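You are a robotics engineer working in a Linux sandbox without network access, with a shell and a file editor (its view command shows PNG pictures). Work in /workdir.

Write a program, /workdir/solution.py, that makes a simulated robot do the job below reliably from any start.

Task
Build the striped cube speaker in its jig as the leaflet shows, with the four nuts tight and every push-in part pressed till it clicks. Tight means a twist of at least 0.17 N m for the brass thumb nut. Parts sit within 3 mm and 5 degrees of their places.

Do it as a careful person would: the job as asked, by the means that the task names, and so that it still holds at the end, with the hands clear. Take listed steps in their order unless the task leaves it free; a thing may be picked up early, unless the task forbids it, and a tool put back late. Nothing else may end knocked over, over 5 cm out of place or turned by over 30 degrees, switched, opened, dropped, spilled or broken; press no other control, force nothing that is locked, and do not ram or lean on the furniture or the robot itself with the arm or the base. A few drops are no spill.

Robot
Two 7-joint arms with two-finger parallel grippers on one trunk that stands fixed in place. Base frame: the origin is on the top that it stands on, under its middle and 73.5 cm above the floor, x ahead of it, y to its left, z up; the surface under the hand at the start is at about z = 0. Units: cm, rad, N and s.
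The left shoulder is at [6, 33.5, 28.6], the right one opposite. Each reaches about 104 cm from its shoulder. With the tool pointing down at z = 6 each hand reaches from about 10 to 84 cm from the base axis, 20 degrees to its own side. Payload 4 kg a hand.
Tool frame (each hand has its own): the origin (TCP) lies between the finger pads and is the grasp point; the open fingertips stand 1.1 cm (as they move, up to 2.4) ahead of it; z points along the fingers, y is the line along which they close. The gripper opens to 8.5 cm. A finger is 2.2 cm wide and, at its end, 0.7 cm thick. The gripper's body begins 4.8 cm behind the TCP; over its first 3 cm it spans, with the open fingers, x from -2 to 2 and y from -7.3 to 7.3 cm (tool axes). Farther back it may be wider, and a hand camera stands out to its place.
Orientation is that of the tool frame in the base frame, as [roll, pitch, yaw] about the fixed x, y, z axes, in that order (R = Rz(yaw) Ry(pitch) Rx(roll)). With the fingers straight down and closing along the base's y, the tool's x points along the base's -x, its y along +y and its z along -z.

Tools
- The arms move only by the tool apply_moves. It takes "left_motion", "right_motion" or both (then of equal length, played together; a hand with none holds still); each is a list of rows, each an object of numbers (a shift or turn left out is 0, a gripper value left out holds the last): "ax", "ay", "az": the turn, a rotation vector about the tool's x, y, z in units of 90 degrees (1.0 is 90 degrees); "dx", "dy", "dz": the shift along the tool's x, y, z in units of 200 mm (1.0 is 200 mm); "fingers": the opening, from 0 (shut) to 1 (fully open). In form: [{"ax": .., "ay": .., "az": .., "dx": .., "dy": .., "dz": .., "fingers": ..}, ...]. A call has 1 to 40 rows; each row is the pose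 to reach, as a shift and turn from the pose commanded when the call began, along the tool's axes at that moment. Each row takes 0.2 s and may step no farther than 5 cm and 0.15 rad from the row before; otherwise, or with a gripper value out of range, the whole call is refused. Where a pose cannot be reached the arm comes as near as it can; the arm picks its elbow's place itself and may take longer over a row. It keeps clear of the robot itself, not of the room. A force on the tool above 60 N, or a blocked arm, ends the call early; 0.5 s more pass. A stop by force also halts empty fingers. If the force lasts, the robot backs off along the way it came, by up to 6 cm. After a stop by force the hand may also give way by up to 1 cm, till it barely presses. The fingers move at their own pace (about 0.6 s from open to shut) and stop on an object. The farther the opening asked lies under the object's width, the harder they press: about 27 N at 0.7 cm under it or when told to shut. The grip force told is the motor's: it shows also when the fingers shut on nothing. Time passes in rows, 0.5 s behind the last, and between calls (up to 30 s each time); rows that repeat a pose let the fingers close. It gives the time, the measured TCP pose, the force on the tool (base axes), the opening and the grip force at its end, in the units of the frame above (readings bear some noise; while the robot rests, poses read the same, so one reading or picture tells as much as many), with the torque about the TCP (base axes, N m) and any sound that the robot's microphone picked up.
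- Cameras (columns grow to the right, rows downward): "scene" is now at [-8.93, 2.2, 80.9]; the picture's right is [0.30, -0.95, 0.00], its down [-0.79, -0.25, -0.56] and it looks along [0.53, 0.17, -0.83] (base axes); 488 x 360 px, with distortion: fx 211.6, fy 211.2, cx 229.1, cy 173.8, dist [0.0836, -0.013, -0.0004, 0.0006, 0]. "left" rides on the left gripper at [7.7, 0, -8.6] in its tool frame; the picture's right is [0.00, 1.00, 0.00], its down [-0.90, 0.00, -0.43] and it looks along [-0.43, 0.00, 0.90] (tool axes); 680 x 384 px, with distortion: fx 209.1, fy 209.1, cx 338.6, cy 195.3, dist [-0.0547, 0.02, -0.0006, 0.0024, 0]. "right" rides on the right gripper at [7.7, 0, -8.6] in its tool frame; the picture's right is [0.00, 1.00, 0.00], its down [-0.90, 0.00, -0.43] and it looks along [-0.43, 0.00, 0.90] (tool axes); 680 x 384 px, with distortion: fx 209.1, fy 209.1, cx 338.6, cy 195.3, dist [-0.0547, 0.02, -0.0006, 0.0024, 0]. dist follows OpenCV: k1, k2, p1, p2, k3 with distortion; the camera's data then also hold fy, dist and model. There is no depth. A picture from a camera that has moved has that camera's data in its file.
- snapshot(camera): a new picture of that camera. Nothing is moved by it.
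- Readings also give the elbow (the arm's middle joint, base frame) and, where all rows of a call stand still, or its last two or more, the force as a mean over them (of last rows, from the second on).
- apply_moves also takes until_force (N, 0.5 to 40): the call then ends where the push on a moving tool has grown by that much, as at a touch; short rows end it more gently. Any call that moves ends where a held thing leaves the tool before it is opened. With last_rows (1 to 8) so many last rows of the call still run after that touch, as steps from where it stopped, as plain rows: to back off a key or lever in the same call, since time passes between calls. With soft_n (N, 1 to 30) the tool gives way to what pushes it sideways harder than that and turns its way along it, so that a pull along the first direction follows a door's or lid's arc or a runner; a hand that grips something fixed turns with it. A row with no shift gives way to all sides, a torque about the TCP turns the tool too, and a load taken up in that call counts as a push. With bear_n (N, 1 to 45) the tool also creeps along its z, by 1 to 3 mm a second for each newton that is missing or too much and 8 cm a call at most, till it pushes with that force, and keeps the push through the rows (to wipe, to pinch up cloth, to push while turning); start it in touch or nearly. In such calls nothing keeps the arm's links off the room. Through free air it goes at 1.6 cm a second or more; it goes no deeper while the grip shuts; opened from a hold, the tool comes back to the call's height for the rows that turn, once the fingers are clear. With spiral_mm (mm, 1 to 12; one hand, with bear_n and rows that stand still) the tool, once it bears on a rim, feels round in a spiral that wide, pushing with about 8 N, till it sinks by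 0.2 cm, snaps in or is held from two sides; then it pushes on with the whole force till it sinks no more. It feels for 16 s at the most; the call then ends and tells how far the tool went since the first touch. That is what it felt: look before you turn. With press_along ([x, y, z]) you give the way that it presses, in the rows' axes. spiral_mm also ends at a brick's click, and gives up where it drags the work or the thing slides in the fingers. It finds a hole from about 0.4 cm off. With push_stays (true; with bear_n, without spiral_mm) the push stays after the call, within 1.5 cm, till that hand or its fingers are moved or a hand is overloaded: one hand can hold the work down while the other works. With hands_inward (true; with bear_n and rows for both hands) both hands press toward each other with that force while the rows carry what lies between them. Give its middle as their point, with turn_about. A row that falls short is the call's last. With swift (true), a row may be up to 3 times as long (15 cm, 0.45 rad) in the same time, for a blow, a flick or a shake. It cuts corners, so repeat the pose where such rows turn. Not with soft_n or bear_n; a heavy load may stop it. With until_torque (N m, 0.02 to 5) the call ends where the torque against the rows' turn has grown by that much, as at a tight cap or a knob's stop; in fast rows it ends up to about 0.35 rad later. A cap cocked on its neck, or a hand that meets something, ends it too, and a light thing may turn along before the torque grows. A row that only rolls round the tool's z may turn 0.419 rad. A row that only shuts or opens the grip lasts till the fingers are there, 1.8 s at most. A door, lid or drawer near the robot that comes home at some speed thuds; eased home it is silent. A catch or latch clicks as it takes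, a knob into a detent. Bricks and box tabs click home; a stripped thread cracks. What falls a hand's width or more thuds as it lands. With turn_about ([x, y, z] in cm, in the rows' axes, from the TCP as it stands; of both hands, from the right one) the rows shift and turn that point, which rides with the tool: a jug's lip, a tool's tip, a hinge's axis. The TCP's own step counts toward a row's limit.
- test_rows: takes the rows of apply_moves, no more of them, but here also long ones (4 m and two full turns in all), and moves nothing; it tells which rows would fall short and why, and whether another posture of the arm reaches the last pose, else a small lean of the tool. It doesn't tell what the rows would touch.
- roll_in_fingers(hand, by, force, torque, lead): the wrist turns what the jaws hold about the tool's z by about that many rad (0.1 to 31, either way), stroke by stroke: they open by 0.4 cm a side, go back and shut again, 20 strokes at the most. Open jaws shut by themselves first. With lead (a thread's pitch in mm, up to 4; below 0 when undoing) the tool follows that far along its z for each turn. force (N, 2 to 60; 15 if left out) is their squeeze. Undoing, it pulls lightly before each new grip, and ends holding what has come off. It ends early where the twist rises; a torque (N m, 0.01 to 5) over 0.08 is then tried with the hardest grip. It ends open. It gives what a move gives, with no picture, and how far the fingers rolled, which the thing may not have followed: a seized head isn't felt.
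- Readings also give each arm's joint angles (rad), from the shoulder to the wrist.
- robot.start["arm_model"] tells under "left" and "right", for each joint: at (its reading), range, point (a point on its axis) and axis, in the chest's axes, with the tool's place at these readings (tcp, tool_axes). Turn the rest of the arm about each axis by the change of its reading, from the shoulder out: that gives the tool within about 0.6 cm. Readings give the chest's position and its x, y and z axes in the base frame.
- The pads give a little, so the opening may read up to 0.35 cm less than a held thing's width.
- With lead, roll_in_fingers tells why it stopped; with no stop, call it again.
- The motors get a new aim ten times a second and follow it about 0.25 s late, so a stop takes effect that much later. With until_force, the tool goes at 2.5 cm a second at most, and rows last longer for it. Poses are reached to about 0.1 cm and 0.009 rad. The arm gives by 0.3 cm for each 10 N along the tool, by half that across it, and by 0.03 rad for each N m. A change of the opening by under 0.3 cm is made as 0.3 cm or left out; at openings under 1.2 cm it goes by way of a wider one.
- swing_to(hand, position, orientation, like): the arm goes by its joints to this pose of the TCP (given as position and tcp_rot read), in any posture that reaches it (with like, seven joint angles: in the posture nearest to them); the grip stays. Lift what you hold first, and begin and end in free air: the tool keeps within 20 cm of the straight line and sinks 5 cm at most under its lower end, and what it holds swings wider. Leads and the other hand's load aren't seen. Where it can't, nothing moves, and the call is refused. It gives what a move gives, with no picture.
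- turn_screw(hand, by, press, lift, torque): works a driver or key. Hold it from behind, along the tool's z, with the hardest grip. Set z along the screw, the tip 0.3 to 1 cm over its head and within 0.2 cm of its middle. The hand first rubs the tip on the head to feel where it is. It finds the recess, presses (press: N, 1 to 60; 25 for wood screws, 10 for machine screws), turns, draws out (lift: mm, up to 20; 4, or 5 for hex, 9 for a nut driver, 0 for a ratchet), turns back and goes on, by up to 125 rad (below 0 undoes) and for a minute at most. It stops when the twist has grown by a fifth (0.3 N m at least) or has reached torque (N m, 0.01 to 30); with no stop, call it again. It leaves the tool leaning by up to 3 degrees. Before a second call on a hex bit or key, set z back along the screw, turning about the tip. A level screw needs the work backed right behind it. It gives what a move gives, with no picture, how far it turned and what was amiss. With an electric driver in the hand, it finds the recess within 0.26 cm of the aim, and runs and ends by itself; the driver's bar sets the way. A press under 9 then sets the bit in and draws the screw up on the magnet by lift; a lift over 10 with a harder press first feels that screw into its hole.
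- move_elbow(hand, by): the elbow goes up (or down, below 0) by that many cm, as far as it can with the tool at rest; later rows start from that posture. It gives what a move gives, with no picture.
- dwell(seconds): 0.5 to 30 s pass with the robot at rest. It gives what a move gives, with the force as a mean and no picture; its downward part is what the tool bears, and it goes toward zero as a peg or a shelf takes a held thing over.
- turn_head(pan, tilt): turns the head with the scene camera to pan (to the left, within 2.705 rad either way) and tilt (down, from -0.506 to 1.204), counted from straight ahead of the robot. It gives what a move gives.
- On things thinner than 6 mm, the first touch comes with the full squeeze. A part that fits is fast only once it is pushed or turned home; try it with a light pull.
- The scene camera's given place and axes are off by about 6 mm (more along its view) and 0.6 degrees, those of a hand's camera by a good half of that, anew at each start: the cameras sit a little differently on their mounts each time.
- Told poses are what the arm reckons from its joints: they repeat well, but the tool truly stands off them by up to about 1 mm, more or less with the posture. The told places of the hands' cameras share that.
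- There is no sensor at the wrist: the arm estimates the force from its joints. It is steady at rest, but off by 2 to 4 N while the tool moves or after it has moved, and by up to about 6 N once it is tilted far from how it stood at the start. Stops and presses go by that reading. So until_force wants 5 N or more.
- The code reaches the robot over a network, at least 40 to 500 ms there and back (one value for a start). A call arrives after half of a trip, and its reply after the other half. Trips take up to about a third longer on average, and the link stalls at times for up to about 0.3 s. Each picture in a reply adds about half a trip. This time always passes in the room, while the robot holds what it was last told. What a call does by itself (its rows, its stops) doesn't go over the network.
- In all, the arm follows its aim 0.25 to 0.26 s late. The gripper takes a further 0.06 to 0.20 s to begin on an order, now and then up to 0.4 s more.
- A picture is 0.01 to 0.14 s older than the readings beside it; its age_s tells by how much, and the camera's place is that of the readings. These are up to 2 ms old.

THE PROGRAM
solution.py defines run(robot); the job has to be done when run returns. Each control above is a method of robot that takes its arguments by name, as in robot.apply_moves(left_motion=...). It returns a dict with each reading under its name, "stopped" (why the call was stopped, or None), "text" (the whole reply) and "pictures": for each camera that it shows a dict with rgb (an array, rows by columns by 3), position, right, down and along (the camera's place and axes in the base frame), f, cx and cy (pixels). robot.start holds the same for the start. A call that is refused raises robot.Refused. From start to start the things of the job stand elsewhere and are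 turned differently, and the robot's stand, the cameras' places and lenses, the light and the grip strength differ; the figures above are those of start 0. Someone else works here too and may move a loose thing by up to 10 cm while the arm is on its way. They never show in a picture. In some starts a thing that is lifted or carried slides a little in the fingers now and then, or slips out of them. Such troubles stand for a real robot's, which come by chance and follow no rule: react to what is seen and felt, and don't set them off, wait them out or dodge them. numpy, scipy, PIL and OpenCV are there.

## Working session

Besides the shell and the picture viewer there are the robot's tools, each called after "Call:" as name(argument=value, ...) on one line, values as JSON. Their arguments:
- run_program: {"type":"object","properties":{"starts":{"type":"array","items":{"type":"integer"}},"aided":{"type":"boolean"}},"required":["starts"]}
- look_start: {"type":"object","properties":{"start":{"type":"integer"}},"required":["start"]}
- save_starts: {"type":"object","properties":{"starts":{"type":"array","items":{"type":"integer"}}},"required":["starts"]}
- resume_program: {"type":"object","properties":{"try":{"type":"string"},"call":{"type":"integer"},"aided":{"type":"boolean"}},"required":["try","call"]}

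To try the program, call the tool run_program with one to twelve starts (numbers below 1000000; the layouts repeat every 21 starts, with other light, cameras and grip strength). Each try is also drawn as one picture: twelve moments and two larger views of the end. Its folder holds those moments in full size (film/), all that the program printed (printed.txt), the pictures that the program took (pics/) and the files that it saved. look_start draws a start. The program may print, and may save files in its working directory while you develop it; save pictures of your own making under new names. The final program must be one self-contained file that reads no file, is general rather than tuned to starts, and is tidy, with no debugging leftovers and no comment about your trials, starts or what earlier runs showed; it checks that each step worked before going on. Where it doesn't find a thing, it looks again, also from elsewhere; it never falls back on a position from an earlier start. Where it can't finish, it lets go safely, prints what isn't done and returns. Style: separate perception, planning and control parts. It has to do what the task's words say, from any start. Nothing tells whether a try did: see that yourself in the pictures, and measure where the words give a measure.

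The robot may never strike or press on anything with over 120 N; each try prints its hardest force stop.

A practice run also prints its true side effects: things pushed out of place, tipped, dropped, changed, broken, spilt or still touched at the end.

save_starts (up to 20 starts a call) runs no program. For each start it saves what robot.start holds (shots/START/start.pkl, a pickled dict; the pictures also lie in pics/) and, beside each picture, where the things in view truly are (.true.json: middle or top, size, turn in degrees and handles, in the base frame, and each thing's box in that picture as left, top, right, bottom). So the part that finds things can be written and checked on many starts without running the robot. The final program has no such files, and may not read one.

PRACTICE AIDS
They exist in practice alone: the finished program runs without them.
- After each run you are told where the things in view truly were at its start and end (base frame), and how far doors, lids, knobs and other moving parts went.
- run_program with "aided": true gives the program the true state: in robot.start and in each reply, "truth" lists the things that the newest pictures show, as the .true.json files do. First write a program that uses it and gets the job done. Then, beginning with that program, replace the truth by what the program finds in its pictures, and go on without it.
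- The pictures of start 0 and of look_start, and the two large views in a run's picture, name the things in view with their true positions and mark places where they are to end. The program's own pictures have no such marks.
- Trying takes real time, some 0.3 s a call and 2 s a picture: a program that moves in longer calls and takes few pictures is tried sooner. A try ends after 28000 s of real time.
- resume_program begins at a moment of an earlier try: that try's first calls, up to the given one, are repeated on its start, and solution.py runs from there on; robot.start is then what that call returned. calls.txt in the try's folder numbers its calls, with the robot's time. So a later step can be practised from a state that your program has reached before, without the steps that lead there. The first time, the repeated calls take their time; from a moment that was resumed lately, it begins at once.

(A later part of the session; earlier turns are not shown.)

View /workdir/dev/v/a.png

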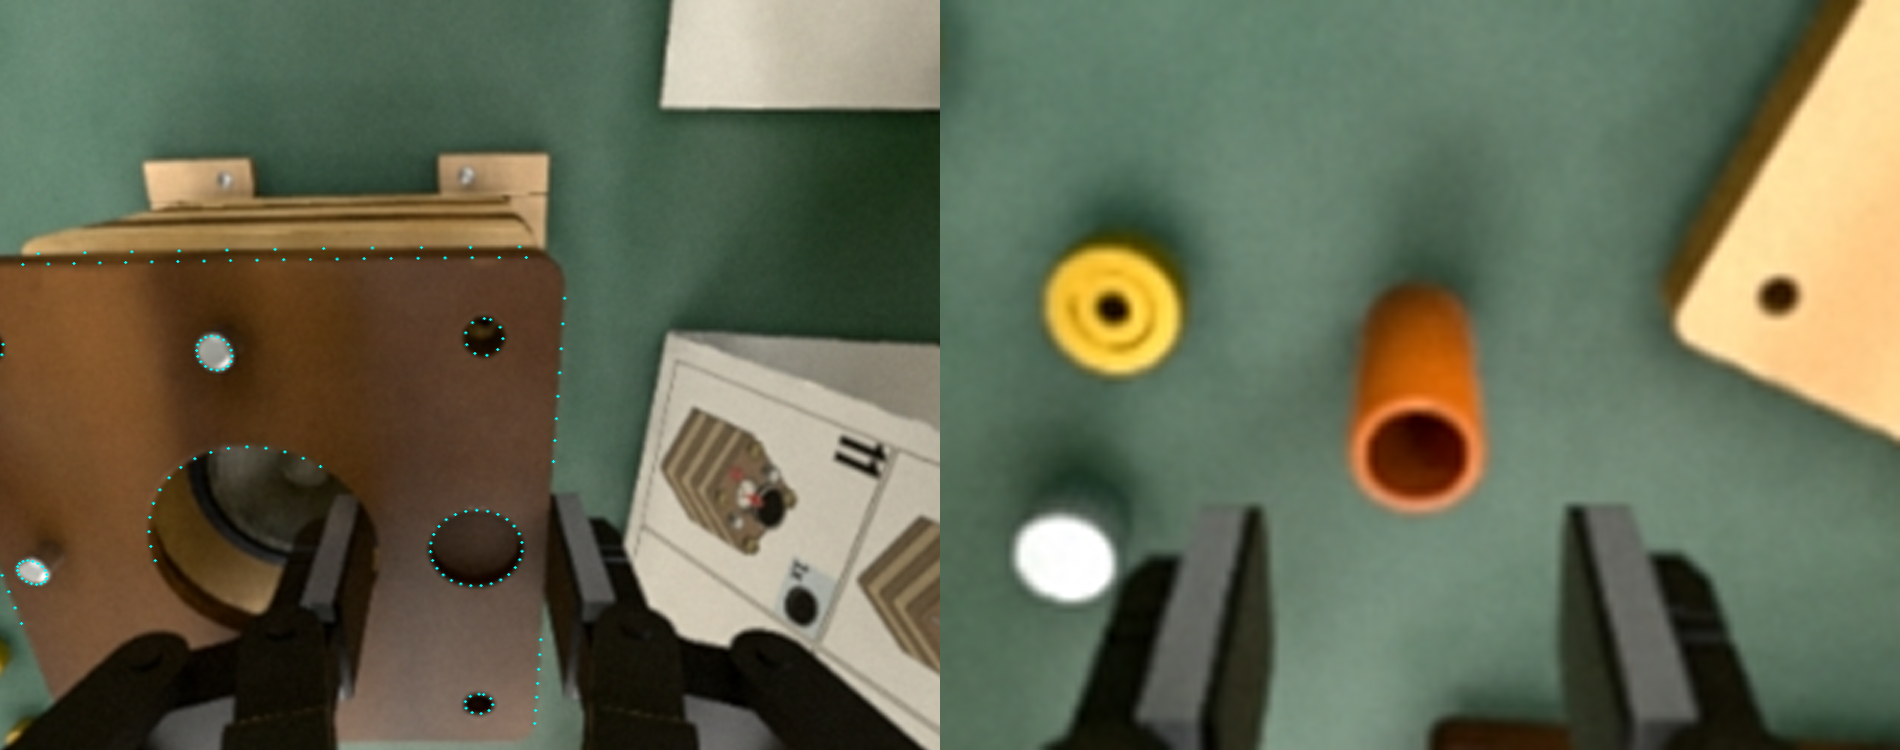

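```bash
cd /workdir && cat build.sh && wc -l src/* dev/*
```

```text
#!/bin/bash
# build.sh [final|extra.py]
cd /workdir
python - "$@" <<'PY'
import glob,sys
s='\n\n'.join(open(f).read() for f in sorted(glob.glob('src/*.py')))
if sys.argv[1:]==['final']: s=''.join(l for l in s.splitlines(True) if not l.rstrip().endswith('#dbg'))
else: s+=''.join('\n\n'+open(f).read() for f in sys.argv[1:])+'\n\n'+open('dev/hooks.py').read()
compile(s,'solution.py','exec');open('solution.py','w').write(s);print(len(s.splitlines()),'lines')
PY
       9 src/00_head.py
      74 src/10_geometry.py
      34 src/15_hand.py
     152 src/20_parts.py
      29 src/25_steps.py
      86 src/30_view.py
      98 src/32_detect.py
     121 src/34_fit.py
      85 src/40_scene.py
     111 src/50_reach.py
     117 src/52_grasp.py
     103 src/60_arm.py
     121 src/70_hand.py
     118 src/80_job.py
       3 dev/L.sh
      42 dev/ba.py
   79013 dev/ba1.pkl
      41 dev/ba1.py
      37 dev/cam.py
      12 dev/col.py
       8 dev/det0.pkl
       5 dev/det1.pkl
       8 dev/det10.pkl
       5 dev/det11.pkl
       7 dev/det12.pkl
      14 dev/det13.pkl
       5 dev/det14.pkl
       9 dev/det15.pkl
       5 dev/det16.pkl
      13 dev/det17.pkl
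      10 dev/det18.pkl
       7 dev/det19.pkl
       7 dev/det2.pkl
       7 dev/det3.pkl
       5 dev/det4.pkl
      10 dev/det5.pkl
      15 dev/det6.pkl
       3 dev/det7.pkl
       5 dev/det8.pkl
       5 dev/det9.pkl
      15 dev/dv.py
      19 dev/e1.py
      33 dev/e2.py
      37 dev/e3.py
      41 dev/e4.py
      21 dev/e5.py
      13 dev/e6.py
      38 dev/e7.py
      22 dev/e8.py
      17 dev/e9.py
      25 dev/ebase.py
      41 dev/hooks.py
      17 dev/m1.py
       6 dev/m2.py
      24 dev/m3.py
       9 dev/m4.py
       9 dev/mont.py
      10 dev/o1.txt
      10 dev/o2.txt
      20 dev/p1.py
       8 dev/pp.py
       7 dev/r1.py
      22 dev/r2.py
      40 dev/rp.py
      58 dev/sv.py
      26 dev/t1.py
       7 dev/t10.py
       9 dev/t2.py
      16 dev/t3.py
      22 dev/t4.py
      28 dev/t5.py
      13 dev/t6.py
       4 dev/t7.py
      13 dev/t8.py
      13 dev/t9.py
       9 dev/tab.py
       0 dev/v
       1 dev/x.pkl
      75 dev/xlib.py
   81357 totalwc: dev/v: Is a directory
```

```bash
cd /workdir && cat src/00_head.py src/10_geometry.py src/15_hand.py src/20_parts.py src/25_steps.py
```

```text
"""Builds the striped cube speaker in its jig with the left arm and its hand camera."""

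from dataclasses import dataclass
from functools import cached_property, lru_cache

import cv2
import numpy as np
from scipy.spatial import ConvexHull
from scipy.spatial.transform import Rotation
# ======================================================================================
# Geometry helpers.  A pose is a 4 x 4 matrix; lengths are in cm, angles in rad.
# ======================================================================================

PI = np.pi
UP = np.array([0.0, 0.0, 1.0])
FINGERS_DOWN = np.diag([-1.0, 1.0, -1.0, 1.0])


def pose_of(position=(0, 0, 0), turn=(0, 0, 0)):
    """The pose with this position and this rotation vector."""
    pose = np.eye(4)
    pose[:3, :3] = cv2.Rodrigues(np.array(turn, float))[0]
    pose[:3, 3] = position
    return pose


def flat_pose(x, y, z=0.0, yaw=0.0):
    return pose_of((x, y, z), (0, 0, yaw))


def shifted(pose, shift):
    """The pose moved along the base frame's axes."""
    return pose_of(shift) @ pose


def inverse(pose):
    return np.linalg.inv(pose)


def apply(pose, points):
    return np.asarray(points, float) @ pose[:3, :3].T + pose[:3, 3]


def turn_of(pose):
    return Rotation.from_matrix(pose[:3, :3]).as_rotvec()


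def yaw_of(pose):
    return np.arctan2(pose[1, 0], pose[0, 0])


def tilt_of(pose):
    return np.arccos(min(1.0, pose[2, 2]))


def wrap(angle, period=2 * PI):
    return (angle + period / 2) % period - period / 2


def norm(vector, axis=None):
    return np.linalg.norm(vector, axis=axis)


def gap_between(a, b):
    """Level distance of two poses."""
    return norm(a[:2, 3] - b[:2, 3])


def tool_pose(position, yaw, lean=(0, 0)):
    """Fingers down, turned by yaw, then leaned so that they point towards (x, y) = lean."""
    return pose_of(position, (lean[1], -lean[0], 0)) @ flat_pose(0, 0, 0, yaw) @ FINGERS_DOWN


def yaw_and_lean(tool):
    """The inverse of tool_pose."""
    along = tool[:3, 2]
    level = norm(along[:2])
    lean = along[:2] * np.arctan2(level, -along[2]) / max(level, 1e-9)
    return yaw_of(pose_of(turn=(-lean[1], lean[0], 0)) @ tool @ FINGERS_DOWN), lean


def corners(xs, ys, zs):
    return np.array([(x, y, z) for x in xs for y in ys for z in zs], float)
# ======================================================================================
# The shape of the hand, in the tool frame.
# ======================================================================================

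FULL_OPENING = 8.5
FINGER_HALF_WIDTH = 1.1
CAMERA_IN_TOOL = pose_of((7.69, 0, -8.69), (0, -0.4454, 0)) @ flat_pose(0, 0, 0, PI / 2)


def tip_reach(opening):
    """How far the fingertips stand ahead of the TCP: they swing on an arc."""
    return np.sqrt(5.715 ** 2 - (opening / 2 - 0.5) ** 2) - 3.21


def finger_hulls(opening):
    """Convex hulls round the fingertips, the fingers, their links and the palm."""
    half, tip = opening / 2, tip_reach(opening)
    across = (-FINGER_HALF_WIDTH, FINGER_HALF_WIDTH)
    fingertip = corners(across, (half, half + 0.7), (tip - 0.6, tip))
    finger = corners(across, (half, half + 1.25), (tip - 3.9, tip - 0.6))
    links = np.vstack([corners((-1.95, 1.95), (half - 0.1, half + 3.1), [tip - 4.0]),
                       corners((-1.95, 1.95), (0.5, 7.4), [-6.5])])
    palm = corners((-2, 2), (0, 3.75), (-4.7, -6.5))
    return [hull * (1, side, 1) for hull in (fingertip, finger, links, palm) for side in (1, -1)]


def hand_hulls(opening):
    """The fingers' hulls and those of the body, its plug, the camera and the wrist."""
    angles = np.arange(8) * PI / 4 + PI / 8
    body = np.array([(4.1 * np.cos(a), 4.1 * np.sin(a), z) for a in angles for z in (-7.8, -14)])
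    plug = corners((-5.4, -3), (-1.5, 1.5), (-7.8, -14))
    camera = apply(CAMERA_IN_TOOL, corners((-2.3, 2.3), (-2.3, 2.3), (0.2, -3)))
    wrist = np.vstack([corners((-4.7, 4.7), (-4.7, 4.7), (-14, -35)), corners([10], (-4.5, 4.5), (-16, -22))])
    return finger_hulls(opening) + [body, plug, camera, wrist]
# ======================================================================================
# The parts of the kit.  A part's frame lies in the middle of its underside, z up.
# ======================================================================================

HALF_PLATE = 6.0
ROD_SPOTS = [(-4.6, 4.6), (4.6, 4.6), (-4.6, -4.6), (4.6, -4.6)]
ROD_TOP = 12.9
PIN_SPOTS = [(-4.6, 0), (4.6, 0), (0, 4.6)]


def circle(radius, z, at=(0, 0), underside=False):
    """Edge points as rows of position, direction and the normal of the face that shows them."""
    count = int(12 + 16 * radius ** 0.7)
    angles = np.arange(count) * 2 * PI / count
    out = np.stack([np.cos(angles), np.sin(angles), 0 * angles], 1)
    return np.hstack([(*at, z) + radius * out, np.cross(UP, out), out if underside else UP + 0 * out])


def rectangle(half_x, half_y, z, at=(0, 0), rounding=0.15, underside=False):
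    rows = []
    for out, depth, length in (((1, 0, 0), half_x, half_y), ((-1, 0, 0), half_x, half_y),
                               ((0, 1, 0), half_y, half_x), ((0, -1, 0), half_y, half_x)):
        along = np.cross(UP, out)
        for step in np.linspace(rounding - length, length - rounding, int(3 + 3.5 * length)):
            point = np.array([*at, z]) + depth * np.array(out) + step * along
            rows.append([*point, *along, *(out if underside else UP)])
    return np.array(rows)


def cylinder(radius, top, bottom=0.0):
    return np.vstack([circle(radius, top), circle(radius, bottom, underside=True)])


def band(inner, outer):
    return lambda x, y: (np.hypot(x, y) >= inner) & (np.hypot(x, y) <= outer)


def patch(half_x, half_y, hole=0.0):
    return lambda x, y: (abs(x) <= half_x) & (abs(y) <= half_y) & (np.hypot(x, y) >= hole)


def border(half_x, half_y, width=0.5):
    return lambda x, y: patch(half_x + width, half_y + width)(x, y) & ~patch(half_x, half_y)(x, y)


@dataclass(eq=False)
class Kind:
    """half: half its length and width.  period: the turn that leaves it the same, 0 if round.
    looks: (region, tone, present) of its top face.  It is gripped across `width`, with the
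    fingertips `tip_height` above its underside.  A plate has a `hole` and is held by its wall."""
    name: str
    height: float
    half: tuple
    period: float
    edges: np.ndarray
    looks: list
    width: float = 0.0
    tip_height: float = 0.0
    hole: float = 0.0
    bumps: tuple = ()

    @property
    def radius(self):
        return float(np.hypot(*self.half)) if self.period else self.half[0]

    @cached_property
    def outline(self):
        """Points round its underside."""
        return (rectangle(*self.half, 0, rounding=0) if self.period else circle(self.radius, 0))[:, :3]

    @cached_property
    def top(self):
        """Points all over its top, dense enough that no finger fits between them."""
        grid = corners(*[np.arange(-self.radius, self.radius, 0.6)] * 2, [0])
        grid = grid[(outline_distance(self, grid) < 0) & (norm(grid, 1) >= self.hole)]
        rims = [self.outline] + [circle(self.hole, 0)[:, :3]] * bool(self.hole)
        return np.vstack([np.vstack([grid, *rims]) + self.height * UP, *(bump[:, :3] for bump in self.bumps)])


def outline_distance(kind, local):
    """Level distance from points in a part's frame to its outline, negative inside."""
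    if not kind.period:
        return norm(local[..., :2], -1) - kind.radius
    beyond = abs(local[..., :2]) - kind.half
    return norm(np.maximum(beyond, 0), -1) + np.minimum(beyond.max(-1), 0)


def plate_edges(height):
    return np.vstack([rectangle(HALF_PLATE, HALF_PLATE, height, rounding=0.7),
                      rectangle(HALF_PLATE, HALF_PLATE, 0, rounding=0.7, underside=True)[::2]])


def plate(name, wood, height, hole, tip_height, period=PI / 2, marks=(), bumps=()):
    edges = [plate_edges(height), circle(hole, height), *marks, *bumps]
    edges += [circle(0.34, height, spot)[::2] for spot in ROD_SPOTS]
    looks = [(patch(5.8, 5.8, hole + 0.2), wood, True), (band(hole + 0.2, hole + 1.2), wood, True),
             (band(0, hole - 0.6), "table", True), (border(6.2, 6.2), wood, False)]
    return Kind(name, height, (HALF_PLATE, HALF_PLATE), period, np.vstack(edges), looks,
                HALF_PLATE - hole, tip_height, hole, bumps)


def disc(name, radius, height, edges, looks, tip_height):
    looks = looks + [(band(radius + 0.2, radius + 0.6), "table", True)]
    return Kind(name, height, (radius, radius), 0.0, np.vstack(edges), looks, 2 * radius, tip_height)


JIG_BLOCKS = [rectangle(2.1, 2.1, 0.9, at, rounding=0) for at in corners((-5.5, 5.5), (-5.5, 5.5), [0])[:, :2]]
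BASE = Kind("base", 1.6, (HALF_PLATE, HALF_PLATE), 2 * PI,
            np.vstack([rectangle(HALF_PLATE, HALF_PLATE, 1.6, rounding=0.7), rectangle(0.93, 2.53, 1.6, (2.6, 0)),
                       rectangle(1.03, 2.23, 1.6, (-2.6, 0)), circle(1.03, 1.6, (0, -2.6)),
                       circle(0.4, 3.15, (0, 2.3))]),
            [(patch(5.8, 5.8), "walnut", True), (border(6.2, 6.2), "walnut", False),
             (lambda x, y: border(6.2, 6.2, 1.2)(x, y) & (np.minimum(abs(x), abs(y)) > 4), "birch", True)],
            bumps=[circle(0.3, ROD_TOP, spot) for spot in ROD_SPOTS] + JIG_BLOCKS)
BIRCH_RING = plate("birch ring", "birch", 1.9, 4.68, 0.6)
WALNUT_RING = plate("walnut ring", "walnut", 1.9, 4.68, 0.6)
BOARD = plate("driver board", "birch", 1.6, 2.36, 0.4)
FRONT = plate("front plate", "walnut", 1.2, 2.44, 0.3, 2 * PI,
              [circle(0.97, 1.2, (0, -4.5))], [circle(0.3, 2.0, spot) for spot in PIN_SPOTS])
BATTERY = Kind("battery", 2.2, (0.9, 2.5), PI,
               np.vstack([rectangle(0.82, 2.42, 2.13, rounding=0.3), rectangle(0.85, 2.45, 0.1, rounding=0.3, underside=True)]),
               [(patch(0.8, 2.4), "blue", True), (border(1.1, 2.7), "blue", False)], 1.8, 1.0)
AMPLIFIER = Kind("amplifier", 2.2, (1.0, 2.2), PI,
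                 np.vstack([rectangle(1.0, 1.5, 2.2), rectangle(1.0, 2.2, 0.65, underside=True),
                            rectangle(1.0, 2.2, 0, underside=True)]),
                 [(patch(0.9, 1.4), "grey", True), (patch(0.9, 1.4), "pale", True),
                  (border(1.2, 1.7), "pale", False), (border(1.3, 2.5), "table", True)], 2.0, 1.0)
PORT = disc("port tube", 1.0, 4.8, [cylinder(1.0, 4.8), circle(0.78, 4.8)], [(band(0.5, 1.0), "orange", True)], 3.0)
FELT = disc("felt damper", 1.37, 4.0, [cylinder(1.37, 4.0), circle(0.47, 4.0)],
            [(band(0.6, 1.25), "pale", True), (band(0, 0.3), "pale", False)], 2.2)
DRIVER = disc("cone driver", 2.8, 3.6, [cylinder(2.8, 3.6, 2.8), circle(2.31, 3.52)],
              [(band(0, 2.1), "pale", True), (band(2.45, 2.75), "pale", False)], 2.9)
GRILLE = disc("grille", 2.8, 1.2, [circle(2.78, 1.15)], [(band(0, 2.6), "grey", True)], 0.5)
NUT = disc("thumb nut", 1.2, 1.4, [cylinder(1.14, 1.38, 0.35), circle(0.3, 1.36)], [(band(0.5, 1.1), "brass", True)], 0.35)
KNOB = disc("knob", 1.0, 1.6, [circle(0.93, 1.6)], [(band(0, 0.85), "grey", True), (band(0, 0.85), "pale", True)], 0.5)
BUTTON = disc("button", 0.8, 1.3, [circle(0.74, 1.29), circle(0.8, 0.04, underside=True)], [(band(0, 0.65), "red", True)], 0.4)
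TWEETER = disc("tweeter", 0.95, 1.4, [circle(0.76, 1.36), circle(0.93, 0.02, underside=True)],
               [(band(0, 0.6), "orange", True)], 0.7)

KIT = {BASE: 1, BIRCH_RING: 2, WALNUT_RING: 2, BOARD: 1, FRONT: 1, DRIVER: 1, BATTERY: 1, PORT: 1, FELT: 1,
       GRILLE: 1, NUT: 4, BUTTON: 1, TWEETER: 1, KNOB: 2, AMPLIFIER: 1}


@dataclass(eq=False)
class Part:
    kind: Kind
    pose: np.ndarray
    score: float = 0.0

    @property
    def top(self):
        return apply(self.pose, self.kind.top)
@dataclass
class Step:
    """One part of the leaflet: its spot in the frame of its host, which is the last plate put on,
    the height over that seat at which it first meets something, and how it is made fast."""
    kind: Kind
    spot: tuple
    entry: float
    fixing: str = "laid"


LEAFLET = [
    Step(AMPLIFIER, (-2.6, 0, 1.0), 0.6, "pushed"),
    Step(BATTERY, (2.6, 0, 1.0), 0.6, "pushed"),
    Step(FELT, (0, 2.3, 1.6), 1.6),
    Step(PORT, (0, -2.6, 1.0), 0.6, "pushed"),
    Step(BIRCH_RING, (0, 0, 1.6), ROD_TOP - 1.6),
    Step(WALNUT_RING, (0, 0, 1.9), ROD_TOP - 3.5),
    Step(BIRCH_RING, (0, 0, 1.9), ROD_TOP - 5.4),
    Step(WALNUT_RING, (0, 0, 1.9), ROD_TOP - 7.3),
    Step(BOARD, (0, 0, 1.9), ROD_TOP - 9.2),
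    Step(DRIVER, (0, 0, -1.2), 2.8, "pushed"),
    Step(FRONT, (0, 0, 1.6), ROD_TOP - 10.8),
    *(Step(NUT, (*spot, 1.2), ROD_TOP - 12.0, "screwed") for spot in ROD_SPOTS),
    Step(BUTTON, (0, 4.6, 1.2), 0.8, "pushed"),
    Step(KNOB, (-4.6, 0, 1.2), 0.8, "pushed"),
    Step(KNOB, (4.6, 0, 1.2), 0.8, "pushed"),
    Step(TWEETER, (0, -4.5, 0.6), 0.6, "pushed"),
    Step(GRILLE, (0, 0, 0.8), 0.4, "pushed"),
]
```

```bash
cd /workdir && cat src/30_view.py src/32_detect.py src/34_fit.py
```

```text
# ======================================================================================
# Perception: pictures of the hand camera.
# ======================================================================================

TABLE_X, TABLE_Y = (4.0, 116.0), (-2.0, 44.0)


class Camera:
    """What all pictures share: how the camera truly sits on its mount, and the table's colour."""

    def __init__(self):
        self.mount = np.eye(4)
        self.table_colour = None


class View:
    """One picture with its camera pose and a mask of the pixels that the hand hides."""

    def __init__(self, camera, picture, opening):
        self.camera = camera
        self.rgb = np.asarray(picture["rgb"], np.float32)
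        self.focal = np.array([picture["f"], picture["fy"]])
        self.middle = np.array([picture["cx"], picture["cy"]])
        self.distortion = picture["dist"]
        axes = np.array([picture["right"], picture["down"], picture["along"]]).T
        self.told = pose_of(picture["position"], Rotation.from_matrix(axes).as_rotvec())
        self.tool = self.told @ inverse(CAMERA_IN_TOOL)
        self.opening = opening
        self.hidden = self._hand_mask()
        self.tone = self._tones()

    @property
    def pose(self):
        return self.told @ self.camera.mount

    @property
    def eye(self):
        return self.pose[:3, 3]

    def project(self, points, pose=None):
        """Pixel coordinates of points in the base frame; far outside where they can't be seen."""
        local = apply(inverse(self.pose if pose is None else pose), points)
        depth = np.maximum(local[..., 2], 1e-3)
        x, y = local[..., 0] / depth, local[..., 1] / depth
        k1, k2, p1, p2, k3 = self.distortion
        r2 = np.minimum(x * x + y * y, 6.0)
        scale = 1 + r2 * (k1 + r2 * (k2 + r2 * k3))
        u = x * scale + 2 * p1 * x * y + p2 * (r2 + 2 * x * x)
        v = y * scale + 2 * p2 * x * y + p1 * (r2 + 2 * y * y)
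        pixels = np.stack([u, v], -1) * self.focal + self.middle
        pixels[r2 >= 6.0] = -1000
        return pixels

    def shows(self, pixels):
        """Whether these pixels lie in the picture and clear of the hand."""
        rows, columns = self.hidden.shape
        u, v = np.round(pixels[..., 0]).astype(int), np.round(pixels[..., 1]).astype(int)
        return ~self.hidden[np.clip(v, 0, rows - 1), np.clip(u, 0, columns - 1)]

    @staticmethod
    def sample(image, pixels, how=cv2.INTER_LINEAR):
        """The image's values at a two-dimensional array of pixel coordinates."""
        return cv2.remap(image, pixels.astype(np.float32), None, how)

    def _hand_mask(self):
        mask = np.zeros(self.rgb.shape[:2], np.uint8)
        to_camera = inverse(CAMERA_IN_TOOL @ self.camera.mount)
        for hull in finger_hulls(self.opening):
            local = apply(to_camera, hull)
            pixels = local[:, :2] / local[:, 2:] * self.focal + self.middle
            cv2.fillConvexPoly(mask, cv2.convexHull(np.round(pixels).astype(np.int32)), 1)
        mask[-45:] = mask[:2] = mask[:, :2] = mask[:, -2:] = 1
        return cv2.dilate(mask, np.ones((5, 5), np.uint8)).astype(bool)

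    def _tones(self):
        """Per pixel: lightness, redness and blueness as log ratios to the green table's."""
        logs = np.log(self.rgb + 10)
        grid = corners(np.arange(*TABLE_X, 0.7), np.arange(*TABLE_Y, 0.7), [0])
        pixels = self.project(grid)
        pixels = pixels[self.shows(pixels)].astype(int)
        seen = logs[pixels[:, 1], pixels[:, 0]]
        green = seen[(seen[:, 1] > seen[:, 0] + 0.08) & (seen[:, 1] > seen[:, 2] - 0.03)]
        if len(green) > 150 or self.camera.table_colour is None:
            self.camera.table_colour = np.median(green, axis=0)
        r, g, b = np.moveaxis(logs - self.camera.table_colour, -1, 0)
        return np.stack([(r + g + b) / 3, r - g, b - g], -1).astype(np.float32)
# ======================================================================================
# Perception: finding parts by the colours of their top faces, seen from above.
# ======================================================================================

CELL = 0.2
ANY = (-9, 9)
TONES = {  # ranges of lightness, redness and blueness
    "table": ((-1.2, 0.45), (-0.3, 0.11), (-0.3, 0.14)),
    "birch": ((0.15, 9), (0.1, 0.62), (-0.6, 0.1)),
    "walnut": ((-1.4, 0.2), (0.31, 0.85), (-0.6, 0.12)),
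    "brass": (ANY, (0.15, 0.68), (-9, -0.28)),
    "orange": (ANY, (0.62, 9), (-9, -0.1)),
    "red": (ANY, (0.9, 9), (-0.15, 9)),
    "blue": (ANY, (-9, 0.15), (0.24, 9)),
    "grey": (ANY, (0.11, 0.36), (-0.02, 0.35)),
    "pale": ((0.25, 9), (0.05, 0.38), (-0.04, 0.3)),
}


def likeness(tones, name):
    """From 0 to 1: how well each tone fits the named colour."""
    low, high = np.array(TONES[name], np.float32).T
    return np.clip(np.minimum(tones - low, high - tones) / (0.2, 0.08, 0.08) + 0.5, 0, 1).min(-1)


class TopView:
    """The views laid over one another on level planes, so that top faces come out sharp."""

    def __init__(self, views, xs=TABLE_X, ys=TABLE_Y, floor=0.0):
        self.views, self.floor = views, floor
        self.x, self.y = np.meshgrid(np.arange(*xs, CELL), np.arange(*ys, CELL))
        self.layers, self.maps = {}, {}

    def layer(self, z):
        if z not in self.layers:
            points = np.stack([self.x, self.y, np.full_like(self.x, self.floor + z)], -1)
            self.layers[z] = []
            for view in self.views:
                pixels, sight = view.project(points), view.eye - points
                distance = norm(sight, -1)
                weight = view.shows(pixels) * np.clip(sight[..., 2] / distance - 0.5, 0, 1) * (25 / distance) ** 2
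                self.layers[z].append((view.sample(view.tone, pixels), weight.astype(np.float32)))
        return self.layers[z]

    def share(self, z, tone):
        """The share of the views in which each cell has that colour; and whether it is seen."""
        if (z, tone) not in self.maps:
            total = sum(weight for _, weight in self.layer(z))
            hits = sum(likeness(tones, tone) * weight for tones, weight in self.layer(z))
            self.maps[z, tone] = (hits / (total + 1e-9)).astype(np.float32), (total > 0.01).astype(np.float32)
        return self.maps[z, tone]

    def scores(self, kind):
        """For each cell the best score of the kind standing there, and its yaw."""
        span = np.arange(-np.ceil((kind.radius + 2.2) / CELL), np.ceil((kind.radius + 2.2) / CELL) + 1) * CELL
        x, y = np.meshgrid(span, span)
        yaws = np.arange(-0.5, 0.5, 1 / 16) * min(kind.period, PI / 2 if kind.half[0] == kind.half[1] else PI)
        best, best_yaw = np.zeros(self.x.shape), np.zeros(self.x.shape)
        for yaw in yaws if kind.period else [0.0]:
            score = np.ones(self.x.shape)
            for region, tone, present in kind.looks:
                kernel = region(x * np.cos(yaw) + y * np.sin(yaw), y * np.cos(yaw) - x * np.sin(yaw)).astype(np.float32)
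                kernel /= kernel.sum()
                share, seen = self.share(kind.height, tone)
                hits, seen = (cv2.filter2D(layer, -1, kernel, borderType=cv2.BORDER_CONSTANT) for layer in (share, seen))
                mean = np.clip((hits if present else seen - hits) / np.maximum(seen, 0.6), 0, 1)
                score *= mean
            best_yaw[score > best] = yaw
            best = np.maximum(best, score)
        return best, best_yaw

    def covered(self, part, margin):
        local = apply(inverse(part.pose), np.stack([self.x, self.y, 0 * self.x], -1))
        return outline_distance(part.kind, local) < margin

    def find(self, kind, count, others=(), least=0.15):
        """The best places for up to `count` parts of this kind, clear of the other parts."""
        score, yaw = self.scores(kind)
        found = []
        for part in others:
            score[self.covered(part, 0.7 * min(kind.half))] = 0
        while len(found) < count and score.max() > least:
            cell = np.unravel_index(score.argmax(), score.shape)
            found.append(Part(kind, flat_pose(self.x[cell], self.y[cell], self.floor, yaw[cell]), score[cell]))
            score[self.covered(found[-1], 0.7 * min(kind.half))] = 0
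        return found


def colour_share(part, views):
    """How much of the part's top face has its own colour in the views; 0 if it isn't in them."""
    region, tone, _ = part.kind.looks[0]
    grid = corners(*[np.linspace(-1, 1, 21) * half for half in part.kind.half], [part.kind.height])
    points = apply(part.pose, grid[region(grid[:, 0], grid[:, 1])])
    hits = []
    for view in views:
        pixels = view.project(points)
        hits += list(likeness(view.sample(view.tone, pixels[None])[0], tone)[view.shows(pixels)])
    return np.sum(hits) / max(len(hits), 0.3 * len(points))
# ======================================================================================
# Perception: exact poses, by fitting the parts' edges to the pictures.
# ======================================================================================

# How far a pose may be off beforehand: shifts along and turns about its own x, y, z.
LYING = (1.0, 1.0, 0.003, 0.0003, 0.0003, 0.3)
FREE = (0.5, 0.5, 0.5, 0.1, 0.1, 0.1)
FIXED = (1e-5,) * 6
LOOSE_MOUNT = (0.5, 0.5, 0.5, 0.01, 0.01, 0.01)


def visible_edges(view, edges, pose):
    """The edge points that face the camera: in space, in the picture, and their normals there."""
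    points = apply(pose, edges[:, :3])
    pixels = view.project(points)
    sight = view.eye - points
    keep = view.shows(pixels) & (np.sum(edges[:, 6:] @ pose[:3, :3].T * sight, 1) > 0.12 * norm(sight, 1))
    points, pixels = points[keep], pixels[keep]
    along = view.project(points + 0.01 * edges[keep, 3:6] @ pose[:3, :3].T) - pixels
    return points, pixels, along[:, ::-1] * (1, -1) / (norm(along, 1)[:, None] + 1e-12)


def edge_offsets(view, pixels, normals, reach):
    """How far along each normal the picture has an edge, in pixels; NaN where it has none."""
    steps = np.arange(-reach - 1, reach + 1.01, 0.5)
    profile = view.sample(view.rgb, pixels[:, None] + steps[:, None] * normals[:, None], cv2.INTER_CUBIC)
    slope, steps = norm(profile[:, 2:] - profile[:, :-2], 2), steps[2:-2]
    before, here, after = slope[:, :-2], slope[:, 1:-1], slope[:, 2:]
    merit = ((here >= after) & (here > before) & (here > 5)) * np.sqrt(here) * np.exp(-0.5 * (steps / reach) ** 2)
    pick = np.arange(len(pixels)), merit.argmax(1)
    bend = np.minimum(before[pick] - 2 * here[pick] + after[pick], -1e-6)
    return np.where(merit[pick] > 0, steps[pick[1]] + 0.25 * (before[pick] - after[pick]) / bend, np.nan)


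def edge_equations(view, edges, pose, reach):
    """Weighted linear equations in a small move of the part (6) and of the camera mount (6)."""
    points, pixels, normals = visible_edges(view, edges, pose)
    if len(points) < 6:
        return np.zeros((0, 12)), np.zeros(0)
    offsets = np.nan_to_num(edge_offsets(view, pixels, normals, reach), nan=99.0)
    gradient = np.stack([np.sum((view.project(points + 0.01 * axis) - pixels) * normals, 1) / 0.01
                         for axis in np.eye(3)], 1)
    columns = []
    for frame, sign in ((pose, 1), (view.pose, -1)):
        columns += [sign * gradient @ frame[:3, :3], sign * np.cross(points - frame[:3, 3], gradient) @ frame[:3, :3]]
    weights = (offsets < 99) / np.sqrt(1 + (offsets / (0.3 * reach)) ** 2) / 0.7
    return np.hstack(columns) * weights[:, None], offsets * weights


def fit_poses(parts, views, slack=LYING, reaches=(3, 2, 1.5, 1.5), mount_slack=FIXED):
    """Moves the parts, and the camera mount as far as it has slack, onto the edges in the views."""
    camera = views[0].camera
    stiffness = 1 / np.array([*slack] * len(parts) + [*mount_slack]) ** 2
    moved = np.zeros(len(stiffness))
    for reach in np.repeat(reaches, 2):
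        normal, pull = np.diag(stiffness), -stiffness * moved
        for index, part in enumerate(parts):
            unknowns = np.r_[6 * index:6 * index + 6, -6:0]
            for view in views:
                rows, offsets = edge_equations(view, part.kind.edges, part.pose, reach)
                normal[np.ix_(unknowns, unknowns)] += rows.T @ rows
                pull[unknowns] += rows.T @ offsets
        step = np.linalg.solve(normal, pull)
        moved += step
        for part, move in zip(parts, step.reshape(-1, 6)):
            part.pose = part.pose @ pose_of(move[:3], move[3:])
        camera.mount = camera.mount @ pose_of(step[-6:-3], step[-3:])


def agreement(edges, pose, views, within=0.7):
    """The share of the visible edge points that lie on an edge of the pictures."""
    hits = []
    for view in views:
        _, pixels, normals = visible_edges(view, edges, pose)
        if len(pixels):
            hits += list(abs(edge_offsets(view, pixels, normals, 1.5)) < within)
    return np.sum(hits) / max(len(hits), 0.25 * len(edges))


def settle_on_edges(part, views, span, step=0.12):
    """Tries all level shifts within the span and takes the one with most edge under the outline."""
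    shifts = corners(*[np.arange(-span, span + step / 2, step)] * 2, [0])
    merit = np.zeros(len(shifts))
    for view in views:
        points, _, normals = visible_edges(view, part.kind.edges, part.pose)
        if len(points):
            pixels = view.project(points + shifts[:, None])
            slope = norm(view.sample(view.rgb, pixels + 0.6 * normals) - view.sample(view.rgb, pixels - 0.6 * normals), 2)
            merit += np.sum(slope / (slope + 25), 1)
    part.pose = shifted(part.pose, shifts[merit.argmax()])


def refine_lying(part, views, span=0.6):
    """Fits a part that lies level, and returns how well the pictures then agree with it."""
    views = [view for view in views if off_plumb(view, part.pose) < 1.0]
    if not views:
        return 0.0
    turns = np.arange(4) * PI / 2 if part.kind.period == 2 * PI else [0.0]
    options = [Part(part.kind, part.pose @ flat_pose(0, 0, 0, turn)) for turn in turns]
    for option in options:
        settle_on_edges(option, views, span)
        fit_poses([option], views)
        option.score = agreement(part.kind.edges, option.pose, views)
    best = max(options, key=lambda option: option.score)
    part.pose = best.pose
    return best.score


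def off_plumb(view, pose):
    sight = view.eye - pose[:3, 3]
    return np.arctan2(norm(sight[:2]), sight[2])


def recognise(top_view, kind, count, others):
    """Up to `count` parts of this kind for which both the colours and the edges fit."""
    found = top_view.find(kind, count + 2, others)
    found = [part for rank, part in enumerate(found) if rank < count or part.score > 0.5 * found[count - 1].score]
    for part in found:
        edges = refine_lying(part, top_view.views)
        part.score *= edges * (edges > 0.5)
    return sorted((part for part in found if part.score > 0.1), key=lambda part: -part.score)[:count]
```

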